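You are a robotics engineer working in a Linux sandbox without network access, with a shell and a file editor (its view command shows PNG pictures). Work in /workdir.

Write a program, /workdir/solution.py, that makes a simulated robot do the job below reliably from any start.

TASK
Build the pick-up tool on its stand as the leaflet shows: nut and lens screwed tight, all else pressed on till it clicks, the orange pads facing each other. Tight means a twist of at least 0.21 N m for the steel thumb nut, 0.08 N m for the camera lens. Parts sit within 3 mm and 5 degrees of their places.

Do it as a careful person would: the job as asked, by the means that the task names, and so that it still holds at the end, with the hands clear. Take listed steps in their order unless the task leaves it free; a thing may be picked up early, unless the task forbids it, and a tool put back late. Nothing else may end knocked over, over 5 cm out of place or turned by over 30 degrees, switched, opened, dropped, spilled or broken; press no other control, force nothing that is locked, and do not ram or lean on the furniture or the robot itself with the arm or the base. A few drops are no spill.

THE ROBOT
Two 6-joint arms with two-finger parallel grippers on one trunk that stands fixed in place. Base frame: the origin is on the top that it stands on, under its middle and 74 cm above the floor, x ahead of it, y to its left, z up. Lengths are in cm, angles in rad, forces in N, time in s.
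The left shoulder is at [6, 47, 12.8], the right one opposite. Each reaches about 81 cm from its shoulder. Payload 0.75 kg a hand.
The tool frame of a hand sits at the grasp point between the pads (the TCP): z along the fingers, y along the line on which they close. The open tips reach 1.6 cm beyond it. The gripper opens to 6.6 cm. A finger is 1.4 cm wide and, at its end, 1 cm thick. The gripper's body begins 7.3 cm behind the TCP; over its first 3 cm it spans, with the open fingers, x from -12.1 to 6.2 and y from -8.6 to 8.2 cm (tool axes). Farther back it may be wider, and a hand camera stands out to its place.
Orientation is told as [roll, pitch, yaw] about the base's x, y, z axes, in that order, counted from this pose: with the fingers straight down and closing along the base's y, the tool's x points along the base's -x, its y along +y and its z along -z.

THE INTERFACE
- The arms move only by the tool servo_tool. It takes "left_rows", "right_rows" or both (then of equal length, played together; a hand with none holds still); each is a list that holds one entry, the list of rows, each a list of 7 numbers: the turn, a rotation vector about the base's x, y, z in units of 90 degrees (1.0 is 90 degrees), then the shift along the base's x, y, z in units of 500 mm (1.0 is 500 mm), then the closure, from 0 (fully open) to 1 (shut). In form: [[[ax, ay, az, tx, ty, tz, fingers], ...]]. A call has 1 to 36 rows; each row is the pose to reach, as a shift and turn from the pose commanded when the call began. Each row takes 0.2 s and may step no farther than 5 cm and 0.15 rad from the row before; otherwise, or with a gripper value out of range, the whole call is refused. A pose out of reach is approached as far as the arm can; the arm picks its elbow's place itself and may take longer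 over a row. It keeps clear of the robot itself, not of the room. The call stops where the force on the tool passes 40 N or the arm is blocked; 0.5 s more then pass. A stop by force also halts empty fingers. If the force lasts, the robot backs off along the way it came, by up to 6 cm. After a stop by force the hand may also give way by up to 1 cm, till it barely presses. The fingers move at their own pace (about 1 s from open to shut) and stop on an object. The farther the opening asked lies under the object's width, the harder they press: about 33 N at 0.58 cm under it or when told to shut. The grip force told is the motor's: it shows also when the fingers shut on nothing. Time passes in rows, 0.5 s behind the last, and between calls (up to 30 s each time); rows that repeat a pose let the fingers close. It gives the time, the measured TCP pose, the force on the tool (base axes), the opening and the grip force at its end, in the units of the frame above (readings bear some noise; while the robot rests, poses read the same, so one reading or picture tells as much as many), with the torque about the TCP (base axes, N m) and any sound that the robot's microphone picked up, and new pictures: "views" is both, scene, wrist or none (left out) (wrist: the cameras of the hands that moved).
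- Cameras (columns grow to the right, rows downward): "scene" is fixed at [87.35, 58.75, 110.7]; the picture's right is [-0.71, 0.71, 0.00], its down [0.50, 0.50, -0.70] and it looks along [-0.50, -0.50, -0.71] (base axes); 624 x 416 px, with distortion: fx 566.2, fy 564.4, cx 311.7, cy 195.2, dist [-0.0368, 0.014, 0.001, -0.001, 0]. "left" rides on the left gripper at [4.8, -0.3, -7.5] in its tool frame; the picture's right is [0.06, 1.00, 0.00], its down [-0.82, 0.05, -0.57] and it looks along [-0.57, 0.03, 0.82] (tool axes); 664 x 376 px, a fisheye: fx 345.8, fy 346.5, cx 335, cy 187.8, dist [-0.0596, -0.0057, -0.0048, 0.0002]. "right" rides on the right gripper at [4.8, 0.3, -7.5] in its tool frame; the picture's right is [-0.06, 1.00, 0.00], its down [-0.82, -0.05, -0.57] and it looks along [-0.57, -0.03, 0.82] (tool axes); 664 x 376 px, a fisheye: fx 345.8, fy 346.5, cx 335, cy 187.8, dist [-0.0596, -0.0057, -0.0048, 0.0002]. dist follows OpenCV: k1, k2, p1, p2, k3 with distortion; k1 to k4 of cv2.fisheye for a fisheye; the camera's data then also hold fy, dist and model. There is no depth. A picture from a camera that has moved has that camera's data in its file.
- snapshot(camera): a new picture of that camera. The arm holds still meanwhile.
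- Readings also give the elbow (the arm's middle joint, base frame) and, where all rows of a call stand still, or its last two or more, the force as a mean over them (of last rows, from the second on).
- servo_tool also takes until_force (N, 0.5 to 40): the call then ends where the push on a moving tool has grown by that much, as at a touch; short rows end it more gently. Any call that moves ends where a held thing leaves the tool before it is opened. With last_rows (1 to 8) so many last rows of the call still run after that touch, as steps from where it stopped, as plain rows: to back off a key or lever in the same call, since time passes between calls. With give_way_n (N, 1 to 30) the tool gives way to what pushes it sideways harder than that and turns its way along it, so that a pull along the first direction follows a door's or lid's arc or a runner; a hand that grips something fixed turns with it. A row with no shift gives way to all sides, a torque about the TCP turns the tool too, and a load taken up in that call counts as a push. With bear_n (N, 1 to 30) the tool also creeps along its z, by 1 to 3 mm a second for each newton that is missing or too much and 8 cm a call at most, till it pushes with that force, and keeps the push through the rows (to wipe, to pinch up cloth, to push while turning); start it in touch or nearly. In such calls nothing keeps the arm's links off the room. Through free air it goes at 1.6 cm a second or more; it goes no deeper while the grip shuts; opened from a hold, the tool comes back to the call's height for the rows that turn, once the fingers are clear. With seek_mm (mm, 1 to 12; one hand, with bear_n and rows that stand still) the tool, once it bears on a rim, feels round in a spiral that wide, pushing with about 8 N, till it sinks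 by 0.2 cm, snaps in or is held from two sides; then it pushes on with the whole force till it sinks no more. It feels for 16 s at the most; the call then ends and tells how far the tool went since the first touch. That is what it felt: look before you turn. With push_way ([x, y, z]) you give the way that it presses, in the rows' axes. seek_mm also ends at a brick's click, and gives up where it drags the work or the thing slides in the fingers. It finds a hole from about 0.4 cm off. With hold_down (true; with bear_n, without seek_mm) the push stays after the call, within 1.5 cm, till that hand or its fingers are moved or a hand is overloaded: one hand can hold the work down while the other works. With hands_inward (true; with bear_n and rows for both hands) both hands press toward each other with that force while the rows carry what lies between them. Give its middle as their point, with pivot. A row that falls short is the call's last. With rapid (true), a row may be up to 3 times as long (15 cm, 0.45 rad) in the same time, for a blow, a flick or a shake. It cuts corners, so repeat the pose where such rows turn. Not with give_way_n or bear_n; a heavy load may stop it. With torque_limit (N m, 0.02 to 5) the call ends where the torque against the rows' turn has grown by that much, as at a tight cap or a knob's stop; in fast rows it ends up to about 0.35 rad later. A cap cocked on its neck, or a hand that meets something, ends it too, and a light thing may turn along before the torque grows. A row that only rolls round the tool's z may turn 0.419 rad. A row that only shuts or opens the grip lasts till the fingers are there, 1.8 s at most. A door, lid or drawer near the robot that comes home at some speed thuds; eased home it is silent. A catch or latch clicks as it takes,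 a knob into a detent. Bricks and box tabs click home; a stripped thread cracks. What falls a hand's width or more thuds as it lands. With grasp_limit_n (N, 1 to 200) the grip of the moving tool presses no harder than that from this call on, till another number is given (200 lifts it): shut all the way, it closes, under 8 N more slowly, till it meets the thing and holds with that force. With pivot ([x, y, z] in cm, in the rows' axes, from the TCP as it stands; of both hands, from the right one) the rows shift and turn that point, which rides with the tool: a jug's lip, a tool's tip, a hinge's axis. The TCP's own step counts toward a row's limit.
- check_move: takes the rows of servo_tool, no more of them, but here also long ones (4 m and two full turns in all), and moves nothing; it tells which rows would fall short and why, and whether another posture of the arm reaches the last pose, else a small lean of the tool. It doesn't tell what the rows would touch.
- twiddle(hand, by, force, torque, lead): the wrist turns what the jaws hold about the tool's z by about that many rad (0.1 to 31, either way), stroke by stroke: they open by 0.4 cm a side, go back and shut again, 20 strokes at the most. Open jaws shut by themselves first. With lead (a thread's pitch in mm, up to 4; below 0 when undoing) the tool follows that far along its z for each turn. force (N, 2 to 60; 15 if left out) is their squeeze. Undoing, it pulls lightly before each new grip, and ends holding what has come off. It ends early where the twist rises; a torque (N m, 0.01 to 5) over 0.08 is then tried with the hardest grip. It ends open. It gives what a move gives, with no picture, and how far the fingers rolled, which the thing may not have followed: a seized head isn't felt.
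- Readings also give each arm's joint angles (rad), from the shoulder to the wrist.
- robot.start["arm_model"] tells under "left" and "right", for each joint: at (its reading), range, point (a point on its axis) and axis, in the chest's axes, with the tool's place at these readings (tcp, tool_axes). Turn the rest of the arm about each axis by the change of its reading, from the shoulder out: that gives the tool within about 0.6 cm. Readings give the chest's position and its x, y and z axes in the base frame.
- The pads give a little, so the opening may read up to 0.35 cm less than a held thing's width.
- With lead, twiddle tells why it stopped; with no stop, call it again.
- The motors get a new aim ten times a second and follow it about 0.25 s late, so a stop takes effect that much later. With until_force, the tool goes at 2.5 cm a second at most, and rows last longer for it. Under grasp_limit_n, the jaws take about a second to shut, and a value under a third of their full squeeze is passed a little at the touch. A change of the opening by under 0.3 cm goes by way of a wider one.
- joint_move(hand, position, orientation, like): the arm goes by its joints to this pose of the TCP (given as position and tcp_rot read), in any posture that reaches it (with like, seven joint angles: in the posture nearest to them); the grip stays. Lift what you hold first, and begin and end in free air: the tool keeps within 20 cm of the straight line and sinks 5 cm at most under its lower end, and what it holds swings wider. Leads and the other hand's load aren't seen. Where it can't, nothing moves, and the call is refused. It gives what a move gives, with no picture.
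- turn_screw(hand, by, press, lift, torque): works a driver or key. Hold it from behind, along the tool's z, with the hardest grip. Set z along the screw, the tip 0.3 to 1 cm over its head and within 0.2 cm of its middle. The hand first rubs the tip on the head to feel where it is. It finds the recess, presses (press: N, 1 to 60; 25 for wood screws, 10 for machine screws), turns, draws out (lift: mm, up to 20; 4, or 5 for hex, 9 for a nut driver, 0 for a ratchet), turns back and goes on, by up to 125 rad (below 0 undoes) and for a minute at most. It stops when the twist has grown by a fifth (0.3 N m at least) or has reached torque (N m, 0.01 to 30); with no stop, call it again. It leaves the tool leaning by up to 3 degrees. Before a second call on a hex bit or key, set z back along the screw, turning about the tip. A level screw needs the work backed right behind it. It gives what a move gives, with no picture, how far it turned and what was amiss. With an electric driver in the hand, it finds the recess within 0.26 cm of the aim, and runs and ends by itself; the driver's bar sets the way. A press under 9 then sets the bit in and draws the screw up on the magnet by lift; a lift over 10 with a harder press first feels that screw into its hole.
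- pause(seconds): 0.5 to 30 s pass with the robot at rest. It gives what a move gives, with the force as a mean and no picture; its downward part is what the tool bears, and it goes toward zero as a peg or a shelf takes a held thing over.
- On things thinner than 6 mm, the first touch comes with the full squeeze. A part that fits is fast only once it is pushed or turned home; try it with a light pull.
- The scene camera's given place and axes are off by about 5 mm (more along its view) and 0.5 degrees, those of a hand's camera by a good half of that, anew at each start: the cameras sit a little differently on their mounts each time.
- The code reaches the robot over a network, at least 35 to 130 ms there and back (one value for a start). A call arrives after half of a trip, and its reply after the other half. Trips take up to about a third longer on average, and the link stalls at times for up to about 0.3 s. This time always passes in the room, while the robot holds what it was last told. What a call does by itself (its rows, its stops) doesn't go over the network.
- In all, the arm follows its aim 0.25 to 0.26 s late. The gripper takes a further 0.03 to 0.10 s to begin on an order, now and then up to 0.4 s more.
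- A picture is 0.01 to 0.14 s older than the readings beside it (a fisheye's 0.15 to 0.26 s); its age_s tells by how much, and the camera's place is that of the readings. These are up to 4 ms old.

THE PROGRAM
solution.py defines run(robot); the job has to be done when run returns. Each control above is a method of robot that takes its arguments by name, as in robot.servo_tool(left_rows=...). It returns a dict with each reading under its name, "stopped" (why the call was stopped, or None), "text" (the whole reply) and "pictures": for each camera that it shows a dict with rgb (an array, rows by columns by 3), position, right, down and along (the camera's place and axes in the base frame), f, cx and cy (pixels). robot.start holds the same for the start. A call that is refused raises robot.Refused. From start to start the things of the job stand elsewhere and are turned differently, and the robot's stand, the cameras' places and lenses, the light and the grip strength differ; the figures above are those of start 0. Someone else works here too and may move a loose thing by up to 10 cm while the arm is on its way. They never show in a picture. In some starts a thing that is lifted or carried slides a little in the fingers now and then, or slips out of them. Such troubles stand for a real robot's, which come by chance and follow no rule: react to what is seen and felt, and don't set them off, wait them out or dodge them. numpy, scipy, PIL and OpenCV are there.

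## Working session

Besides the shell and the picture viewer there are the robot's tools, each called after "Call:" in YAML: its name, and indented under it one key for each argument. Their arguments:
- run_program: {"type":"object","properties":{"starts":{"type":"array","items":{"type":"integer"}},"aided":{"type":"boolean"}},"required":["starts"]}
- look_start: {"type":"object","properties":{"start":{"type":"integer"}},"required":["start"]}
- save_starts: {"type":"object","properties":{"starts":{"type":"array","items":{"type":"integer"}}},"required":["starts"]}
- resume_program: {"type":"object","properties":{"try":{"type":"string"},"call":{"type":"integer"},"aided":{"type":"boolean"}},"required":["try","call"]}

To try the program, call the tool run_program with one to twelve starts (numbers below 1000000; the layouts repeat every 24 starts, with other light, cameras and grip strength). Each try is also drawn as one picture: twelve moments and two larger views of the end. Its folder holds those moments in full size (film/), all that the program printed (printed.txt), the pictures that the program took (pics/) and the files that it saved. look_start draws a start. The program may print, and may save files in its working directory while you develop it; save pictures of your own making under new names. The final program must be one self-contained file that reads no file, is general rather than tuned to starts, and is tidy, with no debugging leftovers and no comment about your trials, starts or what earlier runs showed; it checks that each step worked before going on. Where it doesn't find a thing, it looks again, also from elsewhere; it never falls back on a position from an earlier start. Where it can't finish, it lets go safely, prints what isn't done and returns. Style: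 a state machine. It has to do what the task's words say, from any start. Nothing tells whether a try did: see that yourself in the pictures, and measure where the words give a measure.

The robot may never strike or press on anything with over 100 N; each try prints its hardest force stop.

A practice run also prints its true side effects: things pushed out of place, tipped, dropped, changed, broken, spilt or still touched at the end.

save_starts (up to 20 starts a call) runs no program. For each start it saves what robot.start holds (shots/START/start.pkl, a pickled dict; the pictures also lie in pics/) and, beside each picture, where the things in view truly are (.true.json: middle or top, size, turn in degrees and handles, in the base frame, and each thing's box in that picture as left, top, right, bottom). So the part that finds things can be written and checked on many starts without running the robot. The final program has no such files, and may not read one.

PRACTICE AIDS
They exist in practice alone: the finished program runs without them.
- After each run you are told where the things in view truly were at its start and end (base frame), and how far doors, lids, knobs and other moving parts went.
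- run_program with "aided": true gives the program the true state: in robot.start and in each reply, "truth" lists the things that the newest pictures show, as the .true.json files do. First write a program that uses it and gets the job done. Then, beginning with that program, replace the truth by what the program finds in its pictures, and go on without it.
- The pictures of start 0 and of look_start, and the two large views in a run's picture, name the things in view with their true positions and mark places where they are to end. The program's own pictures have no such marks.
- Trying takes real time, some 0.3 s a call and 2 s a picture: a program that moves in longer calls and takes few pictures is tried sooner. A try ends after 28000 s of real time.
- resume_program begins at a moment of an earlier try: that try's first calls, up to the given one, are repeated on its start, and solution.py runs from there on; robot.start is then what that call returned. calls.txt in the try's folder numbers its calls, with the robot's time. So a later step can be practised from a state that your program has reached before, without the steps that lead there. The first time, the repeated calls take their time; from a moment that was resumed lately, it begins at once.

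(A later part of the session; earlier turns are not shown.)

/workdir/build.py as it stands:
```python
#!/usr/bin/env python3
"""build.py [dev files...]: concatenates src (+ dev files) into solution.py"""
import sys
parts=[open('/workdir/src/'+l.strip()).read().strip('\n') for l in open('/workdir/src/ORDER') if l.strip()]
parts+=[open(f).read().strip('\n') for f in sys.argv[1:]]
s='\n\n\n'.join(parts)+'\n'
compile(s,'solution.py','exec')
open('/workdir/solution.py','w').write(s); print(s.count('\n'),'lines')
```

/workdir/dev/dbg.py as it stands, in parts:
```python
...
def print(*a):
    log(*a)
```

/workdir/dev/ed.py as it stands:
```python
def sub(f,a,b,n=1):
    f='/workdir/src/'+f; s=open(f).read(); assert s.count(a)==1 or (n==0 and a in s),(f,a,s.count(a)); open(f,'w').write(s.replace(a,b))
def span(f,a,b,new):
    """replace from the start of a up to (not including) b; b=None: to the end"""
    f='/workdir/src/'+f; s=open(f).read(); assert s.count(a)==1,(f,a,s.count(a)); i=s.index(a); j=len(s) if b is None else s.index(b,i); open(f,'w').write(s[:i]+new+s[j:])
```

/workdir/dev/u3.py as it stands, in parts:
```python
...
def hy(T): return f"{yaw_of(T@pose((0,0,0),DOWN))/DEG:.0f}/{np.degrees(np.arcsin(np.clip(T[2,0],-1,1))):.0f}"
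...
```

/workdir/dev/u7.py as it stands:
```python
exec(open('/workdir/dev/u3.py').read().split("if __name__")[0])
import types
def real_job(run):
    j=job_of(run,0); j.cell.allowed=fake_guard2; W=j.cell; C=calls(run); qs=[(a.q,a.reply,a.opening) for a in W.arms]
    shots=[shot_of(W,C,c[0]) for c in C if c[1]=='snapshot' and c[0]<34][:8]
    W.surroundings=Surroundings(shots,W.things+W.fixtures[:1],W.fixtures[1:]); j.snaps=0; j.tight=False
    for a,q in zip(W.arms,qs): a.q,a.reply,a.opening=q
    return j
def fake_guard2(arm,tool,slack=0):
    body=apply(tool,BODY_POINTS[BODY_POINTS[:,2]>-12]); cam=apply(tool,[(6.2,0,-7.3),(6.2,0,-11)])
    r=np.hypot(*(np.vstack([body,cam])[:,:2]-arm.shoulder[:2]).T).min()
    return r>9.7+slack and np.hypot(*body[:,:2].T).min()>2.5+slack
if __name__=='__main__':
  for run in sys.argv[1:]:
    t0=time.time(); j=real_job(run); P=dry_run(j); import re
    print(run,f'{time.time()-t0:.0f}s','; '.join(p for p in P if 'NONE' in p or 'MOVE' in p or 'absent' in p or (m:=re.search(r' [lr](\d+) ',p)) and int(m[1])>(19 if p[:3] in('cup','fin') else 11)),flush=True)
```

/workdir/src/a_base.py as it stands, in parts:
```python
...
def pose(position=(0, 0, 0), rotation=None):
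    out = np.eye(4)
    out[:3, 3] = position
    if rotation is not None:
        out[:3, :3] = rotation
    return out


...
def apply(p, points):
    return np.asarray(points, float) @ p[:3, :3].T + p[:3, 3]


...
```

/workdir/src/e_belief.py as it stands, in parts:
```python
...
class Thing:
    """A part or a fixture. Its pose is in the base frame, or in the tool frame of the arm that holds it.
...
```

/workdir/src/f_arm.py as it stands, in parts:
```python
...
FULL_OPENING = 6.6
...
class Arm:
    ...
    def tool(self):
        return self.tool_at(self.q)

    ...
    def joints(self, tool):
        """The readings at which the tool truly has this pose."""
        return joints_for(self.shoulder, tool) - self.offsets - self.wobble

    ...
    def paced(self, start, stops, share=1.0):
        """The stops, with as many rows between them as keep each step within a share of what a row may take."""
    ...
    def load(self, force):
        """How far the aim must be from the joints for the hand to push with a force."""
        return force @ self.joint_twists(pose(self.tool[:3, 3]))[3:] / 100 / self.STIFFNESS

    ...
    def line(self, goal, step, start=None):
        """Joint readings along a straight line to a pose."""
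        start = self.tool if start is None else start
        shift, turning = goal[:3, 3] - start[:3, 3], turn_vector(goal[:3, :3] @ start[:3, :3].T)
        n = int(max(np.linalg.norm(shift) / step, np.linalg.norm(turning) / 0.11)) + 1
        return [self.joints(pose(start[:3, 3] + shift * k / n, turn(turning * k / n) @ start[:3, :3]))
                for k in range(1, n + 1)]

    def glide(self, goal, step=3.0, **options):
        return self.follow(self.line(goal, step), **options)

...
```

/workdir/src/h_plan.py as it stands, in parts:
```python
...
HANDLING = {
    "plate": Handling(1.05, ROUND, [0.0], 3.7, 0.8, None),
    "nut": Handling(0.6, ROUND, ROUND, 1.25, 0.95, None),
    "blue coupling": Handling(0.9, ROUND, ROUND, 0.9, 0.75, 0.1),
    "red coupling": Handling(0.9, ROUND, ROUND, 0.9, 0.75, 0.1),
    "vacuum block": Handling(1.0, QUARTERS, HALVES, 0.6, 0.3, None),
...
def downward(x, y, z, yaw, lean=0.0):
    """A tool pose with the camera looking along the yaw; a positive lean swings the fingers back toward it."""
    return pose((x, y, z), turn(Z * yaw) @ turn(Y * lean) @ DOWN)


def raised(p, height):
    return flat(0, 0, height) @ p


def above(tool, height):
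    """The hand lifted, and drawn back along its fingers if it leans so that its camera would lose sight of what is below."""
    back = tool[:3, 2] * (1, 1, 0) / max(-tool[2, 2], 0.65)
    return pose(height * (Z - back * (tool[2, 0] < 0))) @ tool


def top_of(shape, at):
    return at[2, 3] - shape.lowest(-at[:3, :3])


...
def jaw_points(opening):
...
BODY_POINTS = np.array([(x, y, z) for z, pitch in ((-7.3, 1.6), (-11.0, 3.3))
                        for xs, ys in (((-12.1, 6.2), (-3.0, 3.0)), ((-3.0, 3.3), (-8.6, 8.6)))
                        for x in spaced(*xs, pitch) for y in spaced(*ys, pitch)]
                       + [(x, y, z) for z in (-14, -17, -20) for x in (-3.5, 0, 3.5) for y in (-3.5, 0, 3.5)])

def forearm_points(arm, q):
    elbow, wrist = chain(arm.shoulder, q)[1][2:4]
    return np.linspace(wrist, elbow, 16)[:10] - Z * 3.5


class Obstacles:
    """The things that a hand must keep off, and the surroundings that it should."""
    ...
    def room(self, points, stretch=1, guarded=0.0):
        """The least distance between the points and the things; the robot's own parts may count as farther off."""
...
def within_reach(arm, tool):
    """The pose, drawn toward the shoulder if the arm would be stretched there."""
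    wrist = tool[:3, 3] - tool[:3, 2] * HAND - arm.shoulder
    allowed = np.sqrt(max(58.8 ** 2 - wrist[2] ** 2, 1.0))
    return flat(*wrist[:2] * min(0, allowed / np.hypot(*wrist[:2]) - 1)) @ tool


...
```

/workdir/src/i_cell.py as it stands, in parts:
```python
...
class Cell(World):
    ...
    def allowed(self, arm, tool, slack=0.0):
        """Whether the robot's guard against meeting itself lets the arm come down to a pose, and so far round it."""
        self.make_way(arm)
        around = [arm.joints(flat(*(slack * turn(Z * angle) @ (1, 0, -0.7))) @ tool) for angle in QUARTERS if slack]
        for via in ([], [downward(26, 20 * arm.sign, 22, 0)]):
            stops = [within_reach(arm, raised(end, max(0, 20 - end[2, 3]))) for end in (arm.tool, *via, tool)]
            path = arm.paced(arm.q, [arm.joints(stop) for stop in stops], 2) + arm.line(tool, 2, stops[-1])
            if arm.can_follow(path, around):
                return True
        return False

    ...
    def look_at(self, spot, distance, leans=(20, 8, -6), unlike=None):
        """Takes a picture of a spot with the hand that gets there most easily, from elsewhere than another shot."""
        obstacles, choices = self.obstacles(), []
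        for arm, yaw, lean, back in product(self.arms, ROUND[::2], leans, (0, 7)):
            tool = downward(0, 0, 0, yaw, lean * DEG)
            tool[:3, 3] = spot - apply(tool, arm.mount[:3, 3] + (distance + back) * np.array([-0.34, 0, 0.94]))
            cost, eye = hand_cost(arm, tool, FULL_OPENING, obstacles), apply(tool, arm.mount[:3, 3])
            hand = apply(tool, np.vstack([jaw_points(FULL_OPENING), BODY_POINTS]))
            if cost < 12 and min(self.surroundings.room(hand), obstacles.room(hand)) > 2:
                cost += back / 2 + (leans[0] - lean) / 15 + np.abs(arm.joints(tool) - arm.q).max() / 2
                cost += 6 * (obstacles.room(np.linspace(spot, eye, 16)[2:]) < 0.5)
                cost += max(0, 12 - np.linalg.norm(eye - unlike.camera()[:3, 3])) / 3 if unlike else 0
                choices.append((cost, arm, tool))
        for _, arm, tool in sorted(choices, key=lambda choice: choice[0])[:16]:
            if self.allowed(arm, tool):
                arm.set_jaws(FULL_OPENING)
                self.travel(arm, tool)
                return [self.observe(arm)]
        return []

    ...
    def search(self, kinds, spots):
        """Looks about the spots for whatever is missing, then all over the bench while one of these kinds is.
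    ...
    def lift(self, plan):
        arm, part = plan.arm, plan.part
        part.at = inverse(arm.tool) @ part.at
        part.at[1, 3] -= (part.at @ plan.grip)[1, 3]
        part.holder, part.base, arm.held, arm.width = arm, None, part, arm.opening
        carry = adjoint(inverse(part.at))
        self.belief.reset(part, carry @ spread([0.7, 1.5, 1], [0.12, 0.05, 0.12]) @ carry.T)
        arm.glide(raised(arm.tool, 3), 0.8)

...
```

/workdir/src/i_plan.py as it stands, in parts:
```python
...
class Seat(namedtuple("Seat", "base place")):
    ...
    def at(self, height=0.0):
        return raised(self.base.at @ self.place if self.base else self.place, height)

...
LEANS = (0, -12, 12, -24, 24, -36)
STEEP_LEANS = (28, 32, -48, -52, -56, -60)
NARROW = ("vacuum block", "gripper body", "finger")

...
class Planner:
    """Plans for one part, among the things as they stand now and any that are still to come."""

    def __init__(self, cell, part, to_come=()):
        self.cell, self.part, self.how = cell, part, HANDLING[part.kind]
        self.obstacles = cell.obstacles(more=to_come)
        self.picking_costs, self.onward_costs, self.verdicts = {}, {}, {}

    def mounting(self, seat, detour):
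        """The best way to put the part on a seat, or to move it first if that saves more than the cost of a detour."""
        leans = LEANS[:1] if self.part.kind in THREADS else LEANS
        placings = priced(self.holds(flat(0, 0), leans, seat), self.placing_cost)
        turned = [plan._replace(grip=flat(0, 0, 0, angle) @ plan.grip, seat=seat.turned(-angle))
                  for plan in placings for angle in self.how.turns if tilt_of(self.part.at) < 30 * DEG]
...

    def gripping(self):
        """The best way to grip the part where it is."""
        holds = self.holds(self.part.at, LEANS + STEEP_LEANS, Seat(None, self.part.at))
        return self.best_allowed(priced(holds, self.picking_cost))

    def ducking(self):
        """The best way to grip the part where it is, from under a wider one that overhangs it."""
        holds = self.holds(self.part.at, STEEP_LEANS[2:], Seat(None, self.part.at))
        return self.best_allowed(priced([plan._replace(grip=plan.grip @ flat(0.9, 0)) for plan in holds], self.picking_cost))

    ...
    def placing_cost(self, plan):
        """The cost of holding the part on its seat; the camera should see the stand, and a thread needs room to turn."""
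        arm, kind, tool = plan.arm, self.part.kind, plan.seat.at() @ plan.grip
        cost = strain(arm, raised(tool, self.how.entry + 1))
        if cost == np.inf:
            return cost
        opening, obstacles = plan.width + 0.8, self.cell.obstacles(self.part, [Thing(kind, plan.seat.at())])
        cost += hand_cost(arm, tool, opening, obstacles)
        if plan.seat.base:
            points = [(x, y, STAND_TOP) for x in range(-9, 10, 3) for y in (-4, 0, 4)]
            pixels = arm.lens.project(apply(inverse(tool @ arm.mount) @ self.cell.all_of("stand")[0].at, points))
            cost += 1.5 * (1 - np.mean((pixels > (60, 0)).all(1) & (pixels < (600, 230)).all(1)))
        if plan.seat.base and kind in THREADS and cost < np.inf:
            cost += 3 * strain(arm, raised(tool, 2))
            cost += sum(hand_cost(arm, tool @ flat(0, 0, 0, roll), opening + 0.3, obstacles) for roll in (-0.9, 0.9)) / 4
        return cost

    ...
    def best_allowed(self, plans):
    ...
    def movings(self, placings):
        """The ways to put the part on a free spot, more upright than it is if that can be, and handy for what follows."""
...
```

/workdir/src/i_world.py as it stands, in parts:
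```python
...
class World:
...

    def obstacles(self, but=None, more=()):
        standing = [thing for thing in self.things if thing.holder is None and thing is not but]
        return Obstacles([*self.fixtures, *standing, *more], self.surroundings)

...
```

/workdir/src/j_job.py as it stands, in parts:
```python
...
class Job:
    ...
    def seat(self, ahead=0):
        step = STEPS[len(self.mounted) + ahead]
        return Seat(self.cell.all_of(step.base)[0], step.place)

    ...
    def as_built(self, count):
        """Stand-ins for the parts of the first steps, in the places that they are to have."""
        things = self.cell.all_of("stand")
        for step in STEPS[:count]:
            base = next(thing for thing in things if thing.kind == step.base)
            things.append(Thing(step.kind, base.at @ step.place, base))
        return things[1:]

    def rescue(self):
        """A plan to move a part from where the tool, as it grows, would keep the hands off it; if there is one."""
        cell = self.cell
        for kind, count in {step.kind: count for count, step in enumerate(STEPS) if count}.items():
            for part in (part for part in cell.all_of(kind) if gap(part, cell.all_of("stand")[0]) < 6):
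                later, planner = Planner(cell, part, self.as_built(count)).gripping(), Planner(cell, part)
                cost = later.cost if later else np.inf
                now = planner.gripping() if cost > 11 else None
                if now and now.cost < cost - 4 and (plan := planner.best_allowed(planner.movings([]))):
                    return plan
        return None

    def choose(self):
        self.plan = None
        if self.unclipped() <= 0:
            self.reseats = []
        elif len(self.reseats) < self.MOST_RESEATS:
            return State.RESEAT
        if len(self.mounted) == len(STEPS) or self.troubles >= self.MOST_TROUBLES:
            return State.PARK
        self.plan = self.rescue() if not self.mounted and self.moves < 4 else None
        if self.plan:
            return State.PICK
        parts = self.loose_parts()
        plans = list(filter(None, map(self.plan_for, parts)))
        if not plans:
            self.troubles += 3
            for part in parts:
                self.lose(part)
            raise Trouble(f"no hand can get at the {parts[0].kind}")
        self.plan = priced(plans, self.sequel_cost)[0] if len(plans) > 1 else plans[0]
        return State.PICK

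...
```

```bash
cd /workdir; cat > dev/w2.py <<'E'
exec(open('/workdir/dev/u3.py').read().split("if __name__")[0])
L=pickle.load(open('runs/x044_57/reach.pkl','rb')); print(type(L),len(L)); 
for e in L[:400]:
    print(e if not any(isinstance(x,np.ndarray) and x.shape==(4,4) for x in e) else [x if not (isinstance(x,np.ndarray) and x.shape==(4,4)) else (x[:3,3].round(1).tolist(),hy(x)) for x in e])
E
python3 dev/w2.py | cut -c1-200 | head -90; ls runs/x044_57; grep -l reach.pkl dev/*.py
```

```text
<class 'list'> 666
((10.4, 0.9, -90, -45, 0), array([ 2.38, -0.02,  2.72, -0.45,  1.17,  2.87]), "right hand would fall short: row 1 (row 1: the arm would meet the robot's body; short by 5.9 cm and 0.576 rad; no clear p
((10.4, 0.9, -90, -45, -25), array([ 2.88, -0.05,  2.88, -0.57,  1.13, -2.96]), "right hand would fall short: row 1 (row 1: the arm would meet the robot's body; short by 7.7 cm and 0.716 rad; no clear
((10.4, 0.9, -90, -45, 25), array([ 2.03,  0.16,  2.53, -0.3 ,  1.3 ,  2.58]), "right hand would fall short: row 1 (row 1: the arm would meet the robot's body; short by 5.0 cm and 0.541 rad; no clear 
((10.4, 0.9, -90, -30, 0), array([ 2.21, -0.3 ,  2.8 , -0.41,  1.07,  2.64]), "right hand would fall short: row 1 (row 1: the arm would meet the robot's body; short by 5.6 cm and 0.524 rad; no clear p
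((10.4, 0.9, -90, -30, -25), array([ 2.83, -0.42,  2.98, -0.57,  1.11, -3.01]), "right hand would fall short: row 1 (row 1: the arm would meet the robot's body; short by 7.1 cm and 0.646 rad; no clear
((10.4, 0.9, -90, -30, 25), array([ 1.87, -0.01,  2.59, -0.24,  1.21,  2.31]), "right hand would fall short: row 1 (row 1: the arm would meet the robot's body; short by 4.7 cm and 0.471 rad; no clear 
((10.4, 0.9, -90, -15, 0), array([ 1.9 , -0.54,  2.85, -0.28,  0.98,  2.23]), "right hand would fall short: row 1 (row 1: the arm would meet the robot's body; short by 5.4 cm and 0.489 rad; no clear p
((10.4, 0.9, -90, -15, 25), array([ 1.67, -0.14,  2.63, -0.13,  1.14,  1.97]), "right hand would fall short: row 1 (row 1: the arm would meet the robot's body; short by 4.6 cm and 0.419 rad; no clear 
((10.4, 0.9, -90, 0, 0), array([ 1.41, -0.65,  2.87,  0.  ,  0.92,  1.57]), "right hand would fall short: row 1 (row 1: the arm would meet the robot's body; short by 5.2 cm and 0.454 rad; no clear pos
((10.4, 0.9, -90, 0, 25), array([ 1.41, -0.18,  2.64, -0.  ,  1.12,  1.57]), "right hand would fall short: row 1 (row 1: the arm would meet the robot's body; short by 4.6 cm and 0.419 rad; no clear po
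((10.4, 0.9, -90, 15, 0), array([ 0.93, -0.54,  2.85,  0.28,  0.98,  0.91]), "right hand would fall short: row 1 (row 1: the arm would meet the robot's body; short by 5.0 cm and 0.419 rad; no clear po
((10.4, 0.9, -90, 15, 25), array([ 1.16, -0.14,  2.63,  0.13,  1.14,  1.17]), "right hand would fall short: row 1 (row 1: the arm would meet the robot's body; short by 4.6 cm and 0.384 rad; no clear p
((10.4, 0.9, -90, 30, 0), array([ 0.62, -0.3 ,  2.8 ,  0.41,  1.07,  0.5 ]), "right hand would fall short: row 1 (row 1: the arm would meet the robot's body; short by 5.2 cm and 0.454 rad; no clear po
((10.4, 0.9, -90, 30, -25), array([-0.01, -0.42,  2.98,  0.57,  1.11, -0.13]), "right hand would fall short: row 1 (row 1: the arm would meet the robot's body; short by 6.6 cm and 0.628 rad; no clear 
((10.4, 0.9, -90, 30, 25), array([ 0.95, -0.01,  2.59,  0.24,  1.21,  0.83]), "right hand would fall short: row 1 (row 1: the arm would meet the robot's body; short by 4.6 cm and 0.384 rad; no clear p
((10.4, 0.9, -60, -45, 0), array([ 2.76, -0.15,  2.88, -0.56,  1.12,  2.83]), "right hand would fall short: row 1 (row 1: the arm would meet the robot's body; short by 6.6 cm and 0.506 rad; no clear p
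((10.4, 0.9, -60, -30, 0), array([ 2.48, -0.5 ,  2.93, -0.51,  1.06,  2.45]), "right hand would fall short: row 1 (row 1: the arm would meet the robot's body; short by 5.5 cm and 0.367 rad; no clear p
((10.4, 0.9, -60, -15, 0), array([ 1.97, -0.7 ,  2.92, -0.32,  0.95,  1.79]), "right hand would fall short: row 1 (row 1: the arm would meet the robot's body; short by 5.0 cm and 0.314 rad; no clear p
((10.4, 0.9, -60, 0, 0), array([ 1.41, -0.65,  2.87,  0.  ,  0.92,  1.05]), "right hand would fall short: row 1 (row 1: the arm would meet the robot's body; short by 4.7 cm and 0.279 rad; no clear pos
((10.4, 0.9, -60, 15, 0), array([ 1.07, -0.44,  2.79,  0.2 ,  1.  ,  0.57]), "right hand would fall short: row 1 (row 1: the arm would meet the robot's body; short by 4.5 cm and 0.279 rad; no clear po
((10.4, 0.9, -60, 30, 0), array([ 0.88, -0.18,  2.69,  0.28,  1.12,  0.33]), "right hand would fall short: row 1 (row 1: the arm would meet the robot's body; short by 4.4 cm and 0.262 rad; no clear po
((10.4, 0.9, -30, -15, 0), array([ 1.87, -0.9 ,  2.99, -0.27,  0.93,  1.12]), "right hand would fall short: row 1 (row 1: the arm would meet the robot's body; short by 4.5 cm and 0.175 rad; no clear p
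((10.4, 0.9, -30, 0, 0), array([ 1.41, -0.65,  2.87,  0.  ,  0.92,  0.52]), "right hand would fall short: row 1 (row 1: the arm would meet the robot's body; short by 4.2 cm and 0.14 rad; no clear post
((10.4, 0.9, -30, 15, 0), array([ 1.23, -0.38,  2.75,  0.1 ,  1.02,  0.28]), "right hand would fall short: row 1 (row 1: the arm would meet the robot's body; short by 3.9 cm and 0.105 rad; no clear po
((10.4, 0.9, -30, 30, 0), array([ 1.15, -0.12,  2.62,  0.14,  1.15,  0.17]), "right hand would fall short: row 1 (row 1: the arm would meet the robot's body; short by 3.2 cm and 0.105 rad; no clear po
((10.4, 0.9, 0, 0, 0), array([ 1.41, -0.65,  2.87,  0.  ,  0.92, -0.  ]), "right hand would fall short: row 1 (row 1: the arm would meet the robot's body; short by 3.5 cm and 0.052 rad; no clear postu
((10.4, 0.9, 0, 15, 0), array([ 1.41, -0.36,  2.73, -0.  ,  1.03,  0.  ]), "right hand would fall short: row 1 (row 1: the arm would meet the robot's body; short by 2.4 cm and 0.0 rad; no clear postur
((10.4, 0.9, 0, 30, 0), array([ 1.41, -0.1 ,  2.6 , -0.  ,  1.17,  0.  ]), "right hand would fall short: row 1 (row 1: the arm would meet the robot's body; short by 2.6 cm and 0.035 rad; no clear post
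((10.4, 0.9, 30, -15, 0), array([ 0.96, -0.9 ,  2.99,  0.27,  0.93, -1.12]), "right hand would fall short: row 1 (row 1: the arm would meet the robot's body; short by 5.2 cm and 0.192 rad; no clear po
((10.4, 0.9, 30, 0, 0), array([ 1.41, -0.65,  2.87,  0.  ,  0.92, -0.52]), "right hand would fall short: row 1 (row 1: the arm would meet the robot's body; short by 4.8 cm and 0.14 rad; no clear postu
((10.4, 0.9, 30, 15, 0), array([ 1.59, -0.38,  2.75, -0.1 ,  1.02, -0.28]), "right hand would fall short: row 1 (row 1: the arm would meet the robot's body; short by 4.4 cm and 0.122 rad; no clear pos
((10.4, 0.9, 30, 30, 0), array([ 1.68, -0.12,  2.62, -0.14,  1.15, -0.17]), "right hand would fall short: row 1 (row 1: the arm would meet the robot's body; short by 4.2 cm and 0.14 rad; no clear post
((10.4, 0.9, 60, -45, 0), array([ 0.06, -0.15,  2.88,  0.56,  1.12, -2.83]), "right hand would fall short: row 1 (row 1: the arm would meet the robot's body; short by 6.2 cm and 0.471 rad; no clear po
((10.4, 0.9, 60, -30, 0), array([ 0.35, -0.5 ,  2.93,  0.51,  1.06, -2.45]), "right hand would fall short: row 1 (row 1: the arm would meet the robot's body; short by 5.8 cm and 0.401 rad; no clear po
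((10.4, 0.9, 60, -15, 0), array([ 0.86, -0.7 ,  2.92,  0.32,  0.95, -1.79]), "right hand would fall short: row 1 (row 1: the arm would meet the robot's body; short by 5.6 cm and 0.349 rad; no clear po
((10.4, 0.9, 60, 0, 0), array([ 1.41, -0.65,  2.87,  0.  ,  0.92, -1.05]), "right hand would fall short: row 1 (row 1: the arm would meet the robot's body; short by 5.4 cm and 0.314 rad; no clear post
((10.4, 0.9, 60, 15, 0), array([ 1.76, -0.44,  2.79, -0.2 ,  1.  , -0.57]), "right hand would fall short: row 1 (row 1: the arm would meet the robot's body; short by 5.4 cm and 0.314 rad; no clear pos
((10.4, 0.9, 60, 30, 0), array([ 1.94, -0.18,  2.69, -0.28,  1.12, -0.33]), "right hand would fall short: row 1 (row 1: the arm would meet the robot's body; short by 5.5 cm and 0.314 rad; no clear pos
((10.4, 0.9, 90, -45, 0), array([ 0.45, -0.02,  2.72,  0.45,  1.17, -2.87]), "right hand would fall short: row 1 (row 1: the arm would meet the robot's body; short by 5.7 cm and 0.559 rad; no clear po
((10.4, 0.9, 90, -45, -25), array([ 0.8 ,  0.16,  2.53,  0.3 ,  1.3 , -2.58]), "right hand would fall short: row 1 (row 1: the arm would meet the robot's body; short by 5.1 cm and 0.541 rad; no clear 
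((10.4, 0.9, 90, -45, 25), array([-0.05, -0.05,  2.88,  0.57,  1.13,  2.96]), "right hand would fall short: row 1 (row 1: the arm would meet the robot's body; short by 7.1 cm and 0.646 rad; no clear p
((10.4, 0.9, 90, -30, 0), array([ 0.62, -0.3 ,  2.8 ,  0.41,  1.07, -2.64]), "right hand would fall short: row 1 (row 1: the arm would meet the robot's body; short by 5.6 cm and 0.506 rad; no clear po
((10.4, 0.9, 90, -30, -25), array([ 0.95, -0.01,  2.59,  0.24,  1.21, -2.31]), "right hand would fall short: row 1 (row 1: the arm would meet the robot's body; short by 5.1 cm and 0.506 rad; no clear 
((10.4, 0.9, 90, -30, 25), array([-0.01, -0.42,  2.98,  0.57,  1.11,  3.01]), "right hand would fall short: row 1 (row 1: the arm would meet the robot's body; short by 6.8 cm and 0.611 rad; no clear p
((10.4, 0.9, 90, -15, 0), array([ 0.93, -0.54,  2.85,  0.28,  0.98, -2.23]), "right hand would fall short: row 1 (row 1: the arm would meet the robot's body; short by 5.4 cm and 0.471 rad; no clear po
((10.4, 0.9, 90, -15, -25), array([ 1.16, -0.14,  2.63,  0.13,  1.14, -1.97]), "right hand would fall short: row 1 (row 1: the arm would meet the robot's body; short by 5.2 cm and 0.489 rad; no clear 
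((10.4, 0.9, 90, 0, 0), array([ 1.41, -0.65,  2.87,  0.  ,  0.92, -1.57]), "right hand would fall short: row 1 (row 1: the arm would meet the robot's body; short by 5.4 cm and 0.471 rad; no clear post
((10.4, 0.9, 90, 0, -25), array([ 1.41, -0.18,  2.64,  0.  ,  1.12, -1.57]), "right hand would fall short: row 1 (row 1: the arm would meet the robot's body; short by 5.3 cm and 0.471 rad; no clear po
((10.4, 0.9, 90, 15, 0), array([ 1.9 , -0.54,  2.85, -0.28,  0.98, -0.91]), "right hand would fall short: row 1 (row 1: the arm would meet the robot's body; short by 5.5 cm and 0.471 rad; no clear pos
((10.4, 0.9, 90, 15, -25), array([ 1.67, -0.14,  2.63, -0.13,  1.14, -1.17]), "right hand would fall short: row 1 (row 1: the arm would meet the robot's body; short by 5.4 cm and 0.454 rad; no clear p
((10.4, 0.9, 90, 30, 0), array([ 2.21, -0.3 ,  2.8 , -0.41,  1.07, -0.5 ]), "right hand would fall short: row 1 (row 1: the arm would meet the robot's body; short by 5.7 cm and 0.506 rad; no clear pos
((10.4, 0.9, 90, 30, -25), array([ 1.87, -0.01,  2.59, -0.24,  1.21, -0.83]), "right hand would fall short: row 1 (row 1: the arm would meet the robot's body; short by 5.6 cm and 0.454 rad; no clear p
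((10.4, 0.9, 90, 30, 25), array([ 2.83, -0.42,  2.98, -0.57,  1.11,  0.13]), "right hand would fall short: row 1 (row 1: the arm would meet the robot's body; short by 7.0 cm and 0.663 rad; no clear po
((10.4, 0.9, 120, -45, 0), array([ 0.79,  0.07,  2.58,  0.31,  1.25, -2.94]), "right hand would fall short: row 1 (row 1: the arm would meet the robot's body; short by 5.1 cm and 0.628 rad; no clear p
((10.4, 0.9, 120, -30, 0), array([ 0.88, -0.18,  2.69,  0.28,  1.12, -2.81]), "right hand would fall short: row 1 (row 1: the arm would meet the robot's body; short by 5.2 cm and 0.611 rad; no clear p
((10.4, 0.9, 120, -15, 0), array([ 1.07, -0.44,  2.79,  0.2 ,  1.  , -2.57]), "right hand would fall short: row 1 (row 1: the arm would meet the robot's body; short by 5.4 cm and 0.611 rad; no clear p
((10.4, 0.9, 120, 0, 0), array([ 1.41, -0.65,  2.87,  0.  ,  0.92, -2.09]), "right hand would fall short: row 1 (row 1: the arm would meet the robot's body; short by 5.4 cm and 0.628 rad; no clear pos
((10.4, 0.9, 120, 15, 0), array([ 1.97, -0.7 ,  2.92, -0.32,  0.95, -1.35]), "right hand would fall short: row 1 (row 1: the arm would meet the robot's body; short by 5.9 cm and 0.663 rad; no clear po
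((10.4, 0.9, 120, 30, 0), array([ 2.48, -0.5 ,  2.93, -0.51,  1.06, -0.7 ]), "right hand would fall short: row 1 (row 1: the arm would meet the robot's body; short by 6.5 cm and 0.733 rad; no clear po
((10.4, 0.9, 150, -45, 0), array([ 1.1 ,  0.12,  2.5 ,  0.16,  1.3 , -3.03]), "right hand would fall short: row 1 (row 1: the arm would meet the robot's body; short by 4.7 cm and 0.698 rad; no clear p
((10.4, 0.9, 150, -30, 0), array([ 1.15, -0.12,  2.62,  0.14,  1.15, -2.97]), "right hand would fall short: row 1 (row 1: the arm would meet the robot's body; short by 4.9 cm and 0.733 rad; no clear p
((10.4, 0.9, 150, -15, 0), array([ 1.23, -0.38,  2.75,  0.1 ,  1.02, -2.86]), "right hand would fall short: row 1 (row 1: the arm would meet the robot's body; short by 4.9 cm and 0.716 rad; no clear p
((10.4, 0.9, 150, 0, 0), array([ 1.41, -0.65,  2.87,  0.  ,  0.92, -2.62]), "right hand would fall short: row 1 (row 1: the arm would meet the robot's body; short by 5.2 cm and 0.75 rad; no clear post
((10.4, 0.9, 150, 15, 0), array([ 1.87, -0.9 ,  2.99, -0.27,  0.93, -2.02]), "right hand would fall short: row 1 (row 1: the arm would meet the robot's body; short by 5.9 cm and 0.838 rad; no clear po
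((10.4, 0.9, 180, -45, 0), array([ 1.41,  0.14,  2.47,  0.  ,  1.32, -3.14]), "right hand would fall short: row 1 (row 1: the arm would meet the robot's body; short by 2.9 cm and 0.506 rad; no clear p
((10.4, 0.9, 180, -30, 0), array([ 1.41, -0.1 ,  2.6 ,  0.  ,  1.17, -3.14]), "right hand would fall short: row 1 (row 1: the arm would meet the robot's body; short by 3.1 cm and 0.541 rad; no clear p
((10.4, 0.9, 180, -15, 0), array([ 1.41, -0.36,  2.73,  0.  ,  1.03, -3.14]), "right hand would fall short: row 1 (row 1: the arm would meet the robot's body; short by 3.3 cm and 0.559 rad; no clear p
((10.4, 0.9, 180, 0, 0), array([ 1.41, -0.65,  2.87,  0.  ,  0.92, -3.14]), "right hand would fall short: row 1 (row 1: the arm would meet the robot's body; short by 4.4 cm and 0.768 rad; no clear pos
((10.4, 0.9, 210, -45, 0), array([ 1.72,  0.12,  2.5 , -0.16,  1.3 ,  3.03]), "right hand would fall short: row 1 (row 1: the arm would meet the robot's body; short by 5.0 cm and 0.75 rad; no clear po
((10.4, 0.9, 210, -30, 0), array([ 1.68, -0.12,  2.62, -0.14,  1.15,  2.97]), "right hand would fall short: row 1 (row 1: the arm would meet the robot's body; short by 5.0 cm and 0.75 rad; no clear po
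((10.4, 0.9, 210, -15, 0), array([ 1.59, -0.38,  2.75, -0.1 ,  1.02,  2.86]), "right hand would fall short: row 1 (row 1: the arm would meet the robot's body; short by 5.2 cm and 0.768 rad; no clear p
((10.4, 0.9, 210, 0, 0), array([ 1.41, -0.65,  2.87,  0.  ,  0.92,  2.62]), "right hand would fall short: row 1 (row 1: the arm would meet the robot's body; short by 5.3 cm and 0.768 rad; no clear pos
((10.4, 0.9, 210, 15, 0), array([ 0.96, -0.9 ,  2.99,  0.27,  0.93,  2.02]), "right hand would fall short: row 1 (row 1: the arm would meet the robot's body; short by 5.9 cm and 0.838 rad; no clear po
((10.4, 0.9, 240, -45, 0), array([ 2.04,  0.07,  2.58, -0.31,  1.25,  2.94]), "right hand would fall short: row 1 (row 1: the arm would meet the robot's body; short by 5.6 cm and 0.681 rad; no clear p
((10.4, 0.9, 240, -30, 0), array([ 1.94, -0.18,  2.69, -0.28,  1.12,  2.81]), "right hand would fall short: row 1 (row 1: the arm would meet the robot's body; short by 5.4 cm and 0.646 rad; no clear p
((10.4, 0.9, 240, -15, 0), array([ 1.76, -0.44,  2.79, -0.2 ,  1.  ,  2.57]), "right hand would fall short: row 1 (row 1: the arm would meet the robot's body; short by 5.3 cm and 0.628 rad; no clear p
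((10.4, 0.9, 240, 0, 0), array([ 1.41, -0.65,  2.87,  0.  ,  0.92,  2.09]), "right hand would fall short: row 1 (row 1: the arm would meet the robot's body; short by 5.5 cm and 0.628 rad; no clear pos
((10.4, 0.9, 240, 15, 0), array([ 0.86, -0.7 ,  2.92,  0.32,  0.95,  1.35]), "right hand would fall short: row 1 (row 1: the arm would meet the robot's body; short by 5.6 cm and 0.628 rad; no clear po
((10.4, 0.9, 240, 30, 0), array([ 0.35, -0.5 ,  2.93,  0.51,  1.06,  0.7 ]), "right hand would fall short: row 1 (row 1: the arm would meet the robot's body; short by 5.8 cm and 0.663 rad; no clear po
((10.4, 0.9, 270, -45, 0), array([ 2.38, -0.02,  2.72, -0.45,  1.17,  2.87]), "right hand would fall short: row 1 (row 1: the arm would meet the robot's body; short by 5.9 cm and 0.576 rad; no clear p
((10.4, 0.9, 270, -30, 0), array([ 2.21, -0.3 ,  2.8 , -0.41,  1.07,  2.64]), "right hand would fall short: row 1 (row 1: the arm would meet the robot's body; short by 5.6 cm and 0.524 rad; no clear p
((10.4, 0.9, 270, -15, 0), array([ 1.9 , -0.54,  2.85, -0.28,  0.98,  2.23]), "right hand would fall short: row 1 (row 1: the arm would meet the robot's body; short by 5.4 cm and 0.489 rad; no clear p
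((10.4, 0.9, 270, 0, 0), array([ 1.41, -0.65,  2.87,  0.  ,  0.92,  1.57]), "right hand would fall short: row 1 (row 1: the arm would meet the robot's body; short by 5.2 cm and 0.454 rad; no clear pos
((10.4, 0.9, 270, 15, 0), array([ 0.93, -0.54,  2.85,  0.28,  0.98,  0.91]), "right hand would fall short: row 1 (row 1: the arm would meet the robot's body; short by 5.0 cm and 0.419 rad; no clear po
((10.4, 0.9, 270, 30, 0), array([ 0.62, -0.3 ,  2.8 ,  0.41,  1.07,  0.5 ]), "right hand would fall short: row 1 (row 1: the arm would meet the robot's body; short by 5.2 cm and 0.454 rad; no clear po
((10.4, 1.6, -90, -60, 0), array([ 2.47,  0.21,  2.63, -0.46,  1.31,  2.99]), "right hand would fall short: row 1 (row 1: the arm would meet the robot's body; short by 5.7 cm and 0.611 rad; no clear p
((10.4, 1.6, -90, -45, 0), array([ 2.38, -0.06,  2.71, -0.45,  1.21,  2.85]), "right hand would fall short: row 1 (row 1: the arm would meet the robot's body; short by 5.4 cm and 0.541 rad; no clear p
((10.4, 1.6, -90, -45, -25), array([ 2.88, -0.1 ,  2.88, -0.56,  1.17, -2.99]), "right hand would fall short: row 1 (row 1: the arm would meet the robot's body; short by 7.2 cm and 0.681 rad; no clear
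((10.4, 1.6, -90, -45, 25), array([ 2.03,  0.13,  2.53, -0.29,  1.33,  2.57]), "right hand would fall short: row 1 (row 1: the arm would meet the robot's body; short by 4.6 cm and 0.506 rad; no clear 
calls.txt
film
film.png
log.txt
pics
printed.txt
reach.pkl
solution.py
dev/t16.py
dev/t17.py
dev/w2.py
dev/x5.py
dev/y3.pyTraceback (most recent call last):
  File "/workdir/dev/w2.py", line 4, in <module>
    print(e if not any(isinstance(x,np.ndarray) and x.shape==(4,4) for x in e) else [x if not (isinstance(x,np.ndarray) and x.shape==(4,4)) else (x[:3,3].round(1).tolist(),hy(x)) for x in e])
    ~~~~~^^^^^^^^^^^^^^^^^^^^^^^^^^^^^^^^^^^^^^^^^^^^^^^^^^^^^^^^^^^^^^^^^^^^^^^^^^^^^^^^^^^^^^^^^^^^^^^^^^^^^^^^^^^^^^^^^^^^^^^^^^^^^^^^^^^^^^^^^^^^^^^^^^^^^^^^^^^^^^^^^^^^^^^^^^^^^^^^^^^^^^
BrokenPipeError: [Errno 32] Broken pipe
```

```bash
cd /workdir; cat > dev/w2.py <<'E'
import pickle,re,numpy as np
L=pickle.load(open('runs/x044_57/reach.pkl','rb'))
print(sorted({e[0][:2] for e in L}))
for k,q,t in L:
    m=re.search(r'short by ([\d.]+) cm',t)
    if not m or float(m[1])<2.5: print(k,q.round(2),m[1] if m else 'OK')
L=pickle.load(open('runs/043_start33/guard.pkl','rb'))
for s,T,sl,r in L:
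    if np.hypot(T[0,3]-7.3,T[1,3]+36)<2: print(s,T[:3,3].round(1),round(np.degrees(np.arcsin(T[2,0]))),round(np.degrees(np.arctan2(-T[1,0],-T[0,0]))),sl,r)
E
python3 dev/w2.py | head -70; cat dev/y3.py | head -30
```

```text
[(10.4, 0.9), (10.4, 1.6), (10.9, 0.9), (10.9, 1.6), (11.4, 0.9), (11.4, 1.6), (11.9, 0.9), (11.9, 1.6)]
(10.4, 0.9, 0, 15, 0) [ 1.41 -0.36  2.73 -0.    1.03  0.  ] 2.4
(10.4, 1.6, 0, 15, 0) [ 1.41 -0.39  2.72 -0.    1.07 -0.  ] 2.4
(10.9, 0.9, -30, 30, 0) [ 1.16 -0.1   2.6   0.14  1.15  0.17] 2.3
(10.9, 0.9, 0, 15, 0) [ 1.41 -0.34  2.72 -0.    1.02 -0.  ] 1.4
(10.9, 0.9, 0, 30, 0) [ 1.41 -0.08  2.58 -0.    1.17  0.  ] OK
(10.9, 0.9, 180, -45, 0) [ 1.41  0.15  2.45  0.    1.33 -3.14] 0.5
(10.9, 0.9, 180, -30, 0) [ 1.41 -0.08  2.58  0.    1.17 -3.14] 0.5
(10.9, 1.6, -30, 30, 0) [ 1.16 -0.13  2.6   0.14  1.19  0.18] 2.2
(10.9, 1.6, 0, 15, 0) [ 1.41 -0.37  2.71 -0.    1.06 -0.  ] 1.5
(10.9, 1.6, 0, 30, 0) [ 1.41 -0.11  2.57 -0.    1.2  -0.  ] 1.5
(10.9, 1.6, 180, -60, 0) [ 1.41  0.35  2.33  0.    1.51 -3.14] 0.9
(10.9, 1.6, 180, -45, 0) [ 1.41  0.13  2.44  0.    1.36 -3.14] 1.2
(10.9, 1.6, 180, -30, 0) [ 1.41 -0.11  2.57  0.    1.2  -3.14] 1.5
(10.9, 1.6, 180, -15, 0) [ 1.41 -0.37  2.71  0.    1.06 -3.14] 2.4
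(11.4, 0.9, -30, 30, 0) [ 1.16 -0.09  2.59  0.15  1.16  0.18] 1.3
(11.4, 0.9, 0, 0, 0) [ 1.41 -0.6   2.85  0.    0.89 -0.  ] 2.0
(11.4, 0.9, 0, 15, 0) [ 1.41 -0.32  2.7  -0.    1.02 -0.  ] 1.1
(11.4, 0.9, 0, 30, 0) [ 1.41 -0.07  2.56 -0.    1.17 -0.  ] OK
(11.4, 0.9, 150, -45, 0) [ 1.12  0.14  2.46  0.16  1.31 -3.02] 1.6
(11.4, 0.9, 180, -45, 0) [ 1.41  0.16  2.43  0.    1.34 -3.14] 0.5
(11.4, 0.9, 180, -30, 0) [ 1.41 -0.07  2.56  0.    1.17 -3.14] 0.5
(11.4, 1.6, -30, 15, 0) [ 1.25 -0.37  2.71  0.1   1.05  0.29] 2.4
(11.4, 1.6, -30, 30, 0) [ 1.16 -0.12  2.58  0.15  1.19  0.18] 1.3
(11.4, 1.6, 0, 0, 0) [ 1.41 -0.62  2.83  0.    0.93  0.  ] 1.8
(11.4, 1.6, 0, 15, 0) [ 1.41 -0.35  2.69 -0.    1.06  0.  ] 0.5
(11.4, 1.6, 0, 30, 0) [ 1.41 -0.1   2.55 -0.    1.21 -0.  ] OK
(11.4, 1.6, 30, 30, 0) [ 1.67 -0.12  2.58 -0.15  1.19 -0.18] 2.4
(11.4, 1.6, 150, -60, 0) [ 1.09  0.34  2.35  0.17  1.5  -3.05] 1.4
(11.4, 1.6, 150, -45, 0) [ 1.12  0.12  2.46  0.16  1.34 -3.02] 1.6
(11.4, 1.6, 150, -30, 0) [ 1.16 -0.12  2.58  0.15  1.19 -2.96] 2.2
(11.4, 1.6, 180, -60, 0) [ 1.41  0.36  2.31  0.    1.52 -3.14] 0.5
(11.4, 1.6, 180, -45, 0) [ 1.41  0.14  2.43  0.    1.36 -3.14] 0.5
(11.4, 1.6, 180, -30, 0) [ 1.41 -0.1   2.55  0.    1.21 -3.14] 0.5
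(11.4, 1.6, 180, -15, 0) [ 1.41 -0.35  2.69  0.    1.06 -3.14] 2.3
(11.9, 0.9, -30, 15, 0) [ 1.25 -0.32  2.7   0.11  1.01  0.29] 1.7
(11.9, 0.9, -30, 30, 0) [ 1.17 -0.08  2.57  0.15  1.16  0.18] OK
(11.9, 0.9, 0, 0, 0) [ 1.41 -0.57  2.83  0.    0.88  0.  ] 1.9
(11.9, 0.9, 0, 15, 0) [ 1.41 -0.3   2.69 -0.    1.02 -0.  ] OK
(11.9, 0.9, 0, 30, 0) [ 1.41 -0.06  2.54 -0.    1.18 -0.  ] OK
(11.9, 0.9, 30, 30, 0) [ 1.66 -0.08  2.57 -0.15  1.16 -0.18] 1.0
(11.9, 0.9, 150, -45, 0) [ 1.12  0.15  2.44  0.17  1.32 -3.02] OK
(11.9, 0.9, 150, -30, 0) [ 1.17 -0.08  2.57  0.15  1.16 -2.96] 2.0
(11.9, 0.9, 180, -45, 0) [ 1.41  0.17  2.41  0.    1.34 -3.14] 0.5
(11.9, 0.9, 180, -30, 0) [ 1.41 -0.06  2.54  0.    1.18 -3.14] 0.5
(11.9, 0.9, 180, -15, 0) [ 1.41 -0.3   2.69  0.    1.02 -3.14] 0.4
(11.9, 0.9, 210, -45, 0) [ 1.71  0.15  2.44 -0.17  1.32  3.02] 2.3
(11.9, 1.6, -30, 15, 0) [ 1.25 -0.35  2.69  0.11  1.04  0.3 ] 1.6
(11.9, 1.6, -30, 30, 0) [ 1.17 -0.1   2.56  0.15  1.19  0.19] OK
(11.9, 1.6, 0, 0, 0) [ 1.41 -0.6   2.82  0.    0.92 -0.  ] 1.1
(11.9, 1.6, 0, 15, 0) [ 1.41 -0.33  2.68 -0.    1.05 -0.  ] OK
(11.9, 1.6, 0, 30, 0) [ 1.41 -0.08  2.54 -0.    1.21  0.  ] OK
(11.9, 1.6, 30, 15, 0) [ 1.58 -0.35  2.69 -0.11  1.04 -0.3 ] 2.4
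(11.9, 1.6, 30, 30, 0) [ 1.66 -0.1   2.56 -0.15  1.19 -0.19] 1.6
(11.9, 1.6, 120, -60, 0) [ 0.77  0.3   2.44  0.35  1.43 -2.98] 2.3
(11.9, 1.6, 150, -60, 0) [ 1.09  0.35  2.33  0.18  1.5  -3.05] OK
(11.9, 1.6, 150, -45, 0) [ 1.12  0.13  2.44  0.17  1.35 -3.01] OK
(11.9, 1.6, 150, -30, 0) [ 1.17 -0.1   2.56  0.15  1.19 -2.95] 1.8
(11.9, 1.6, 180, -60, 0) [ 1.41  0.36  2.29  0.    1.53 -3.14] 0.5
(11.9, 1.6, 180, -45, 0) [ 1.41  0.15  2.41  0.    1.37 -3.14] 0.5
(11.9, 1.6, 180, -30, 0) [ 1.41 -0.08  2.54  0.    1.21 -3.14] 0.5
(11.9, 1.6, 180, -15, 0) [ 1.41 -0.33  2.68  0.    1.05 -3.14] 0.4
(11.9, 1.6, 210, -60, 0) [ 1.73  0.35  2.33 -0.18  1.5   3.05] 2.0
(11.9, 1.6, 210, -45, 0) [ 1.71  0.13  2.44 -0.17  1.35  3.01] 2.2
_run=run
def run(robot):
    if not os.getcwd().endswith('start57'): return _run(robot)
    B=Belief(); a=Arm(robot,'right',B); out=[]; th=81*DEG
    a.set_jaws(2.9)
    a.glide(downward(*(a.shoulder[:2]+20*np.array([np.cos(th),np.sin(th)])),18,th,15*DEG),holds=2)
    for r,h,dy,lean,roll in product((10.4,10.9,11.4,11.9),(0.9,1.6),range(-90,271,30),range(-60,61,15),(0,-25,25)):
        if roll and (abs(dy)!=90 or r>11): continue
        xy=a.shoulder[:2]+r*np.array([np.cos(th),np.sin(th)])
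        T=downward(*xy,h,th+dy*DEG,lean*DEG)@pose(rotation=turn(X*roll*DEG))@flat(0,0,-TIP+.3)
        q=joints_for(a.shoulder,T)
        if q[2]>3.0 or q[4]>2.25 or apply(T,BODY_POINTS)[:,2].min()<0: continue
        try: txt=robot.check_move(**a.rows([q]))['text']
        except robot.Refused as e: txt='REFUSED '+str(e)
        out.append(((r,h,dy,lean,roll),q,txt))
    pickle.dump(out,open('reach.pkl','wb'))
```

```bash
cd /workdir; grep -n "obstacles(" src/*.py | cut -c1-170; cat dev/ed.py; cat > /tmp/e.py <<'E'
exec(open('/workdir/dev/ed.py').read())
sub('i_world','''    def obstacles(self, but=None, more=()):
        standing = [thing for thing in self.things if thing.holder is None and thing is not but]''','''    def obstacles(self, *but, more=()):
        standing = [thing for thing in self.things if thing.holder is None and thing not in but]''')
sub('i_plan','''self.cell.obstacles(self.part, [Thing(kind, plan.seat.at())])''','''self.cell.obstacles(self.part, more=[Thing(kind, plan.seat.at())])''')
sub('i_plan','''    """Plans for one part, among the things as they stand now and any that are still to come."""

    def __init__(self, cell, part, to_come=()):
        self.cell, self.part, self.how = cell, part, HANDLING[part.kind]
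        self.obstacles = cell.obstacles(more=to_come)''','''    """Plans for one part, among the things as they stand now or among other obstacles."""

    def __init__(self, cell, part, obstacles=None):
        self.cell, self.part, self.how = cell, part, HANDLING[part.kind]
        self.obstacles = obstacles or cell.obstacles()''')
sub('i_plan','''STEEP_LEANS = (28, 32, -48, -52, -56, -60)
''','''DUCKING_LEANS = (-48, -52, -56, -60)
STEEP_LEANS = (28, 32, 36, *DUCKING_LEANS)
''')
sub('i_plan','STEEP_LEANS[2:]','DUCKING_LEANS')
sub('i_plan','''    def gripping(self):''','''    def moving(self):
        """The best way to put the part on a free spot."""
        return self.best_allowed(self.movings([]))

    def gripping(self):''')
sub('j_job','''                later, planner = Planner(cell, part, self.as_built(count)).gripping(), Planner(cell, part)
''','''                later, planner = Planner(cell, part, cell.obstacles(more=self.as_built(count))).gripping(), Planner(cell, part)
''')
sub('j_job','''(plan := planner.best_allowed(planner.movings([]))):
                    return plan
        return None
''','''(plan := planner.moving()):
                    return plan
        return None

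    def clearing(self, part):
        """A plan to move the loose part that most keeps the hands off this one; if that would help."""
        cell = self.cell
        loose = [thing for thing in cell.things if thing.kind in HANDLING and thing not in (part, *self.mounted)]
        plan = loose and Planner(cell, part, cell.obstacles(*loose)).gripping()
        if not plan:
            return None
        hand = apply(part.at @ plan.grip, hand_points(plan.width + 1.2))
        return Planner(cell, min(loose, key=lambda thing: Obstacles([thing], cell.surroundings).room(hand))).moving()
''')
sub('j_job','''        plans = list(filter(None, map(self.plan_for, parts)))
''','''        plans = list(filter(None, map(self.plan_for, parts))) or list(filter(None, [self.clearing(parts[0])]))
''')
sub('h_plan','''def forearm_points(''','''def hand_points(opening):
    return np.vstack([jaw_points(round(opening, 1)), BODY_POINTS])


def forearm_points(''')
sub('i_cell','''np.vstack([jaw_points(FULL_OPENING), BODY_POINTS])''','''hand_points(FULL_OPENING)''')
span('h_plan','def above(','def top_of(','''def leans_back(tool):
    """Whether the hand leans as it does to reach in under its own shoulder."""
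    return tool[2, 0] > 0.45


def above(tool, height):
    """The hand lifted; drawn back along its fingers too if it would else meet the shoulder or lose sight of what is below."""
    back = tool[:3, 2] * (1, 1, 0) / max(-tool[2, 2], 0.65)
    return pose(height * (Z - back * (tool[2, 0] < 0 or leans_back(tool)))) @ tool


''')
sub('i_cell','''        arm.glide(raised(arm.tool, 3), 0.8)''','''        arm.glide((above if leans_back(arm.tool) else raised)(arm.tool, 3), 0.8)''')
sub('i_cell','''        for via in ([], [downward(26, 20 * arm.sign, 22, 0)]):
            stops = [within_reach(arm, raised(end, max(0, 20 - end[2, 3]))) for end in (arm.tool, *via, tool)]
            path = arm.paced(arm.q, [arm.joints(stop) for stop in stops], 2) + arm.line(tool, 2, stops[-1])
''','''        nearly = within_reach(arm, above(tool, 3 * leans_back(tool)))
        for via in ([], [downward(26, 20 * arm.sign, 22, 0)]):
            stops = [within_reach(arm, raised(end, max(0, 20 - end[2, 3]))) for end in (arm.tool, *via, nearly)]
            path = arm.paced(arm.q, [arm.joints(stop) for stop in stops], 2) + arm.line(nearly, 2, stops[-1]) + arm.line(tool, 1, nearly)
''')
E
python3 /tmp/e.py; python3 build.py; timeout 500 python3 dev/u7.py 045_start81 045_start75
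```

```text
src/i_cell.py:39:        path = next(filter(arm.can_follow, routes(arm, within_reach(arm, goal), self.obstacles())), None)
src/i_cell.py:85:        obstacles, choices = self.obstacles(), []
src/i_cell.py:151:        obstacles = self.obstacles()
src/i_cell.py:300:        obstacles = self.obstacles(part)
src/i_plan.py:60:        self.obstacles = cell.obstacles(more=to_come)
src/i_plan.py:108:        opening, obstacles = plan.width + 0.8, self.cell.obstacles(self.part, [Thing(kind, plan.seat.at())])
src/i_plan.py:141:        obstacles, spots = self.cell.obstacles(self.part), []
src/i_world.py:131:    def obstacles(self, but=None, more=()):
def sub(f,a,b,n=1):
    f='/workdir/src/'+f; s=open(f).read(); assert s.count(a)==1 or (n==0 and a in s),(f,a,s.count(a)); open(f,'w').write(s.replace(a,b))
def span(f,a,b,new):
    """replace from the start of a up to (not including) b; b=None: to the end"""
    f='/workdir/src/'+f; s=open(f).read(); assert s.count(a)==1,(f,a,s.count(a)); i=s.index(a); j=len(s) if b is None else s.index(b,i); open(f,'w').write(s[:i]+new+s[j:])
2335 lines
045_start81 27s cup(7,-35) NONE
045_start75 51s fing(32,-5) r48 46/-0>90/0 7s; fing(15,-35) r42 17/32>90/32 MOVE(29,-13) t84 drop0.0; fing(29,-13) r27 -90/24>120/-60 MOVE(26,0) t0 drop-0.0Traceback (most recent call last):
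  File "/tmp/e.py", line 2, in <module>
    sub('i_world','''    def obstacles(self, but=None, more=()):
    ~~~^^^^^^^^^^^^^^^^^^^^^^^^^^^^^^^^^^^^^^^^^^^^^^^^^^^^^^^^^
            standing = [thing for thing in self.things if thing.holder is None and thing is not but]''','''    def obstacles(self, *but, more=()):
            ^^^^^^^^^^^^^^^^^^^^^^^^^^^^^^^^^^^^^^^^^^^^^^^^^^^^^^^^^^^^^^^^^^^^^^^^^^^^^^^^^^^^^^^^^^^^^^^^^^^^^^^^^^^^^^^^^^^^^^^^^^^^^^^^^^^^^^
            standing = [thing for thing in self.things if thing.holder is None and thing not in but]''')
            ^^^^^^^^^^^^^^^^^^^^^^^^^^^^^^^^^^^^^^^^^^^^^^^^^^^^^^^^^^^^^^^^^^^^^^^^^^^^^^^^^^^^^^^^^^^^
  File "<string>", line 2, in sub
FileNotFoundError: [Errno 2] No such file or directory: '/workdir/src/i_world'
```

```bash
cd /workdir; sed -i "s#f='/workdir/src/'+f;#f='/workdir/src/'+f.removesuffix('.py')+'.py';#" dev/ed.py; python3 /tmp/e.py; python3 build.py; timeout 500 python3 dev/u7.py 045_start81 045_start75
```

```text
2360 lines
045_start81 37s cup(7,-22) r9 -40/12>-30/12 MOVE(25,-1) t0 drop0.0; cup(7,-35) r33 90/36>-60/36 MOVE(25,-7) t0 drop0.1
045_start75 47s fing(32,-5) r47 46/-0>90/0 9s; fing(15,-35) r41 17/36>90/32 MOVE(29,-13) t88 drop0.0; fing(29,-13) r27 -90/24>120/-64 MOVE(26,0) t0 drop-0.0
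```

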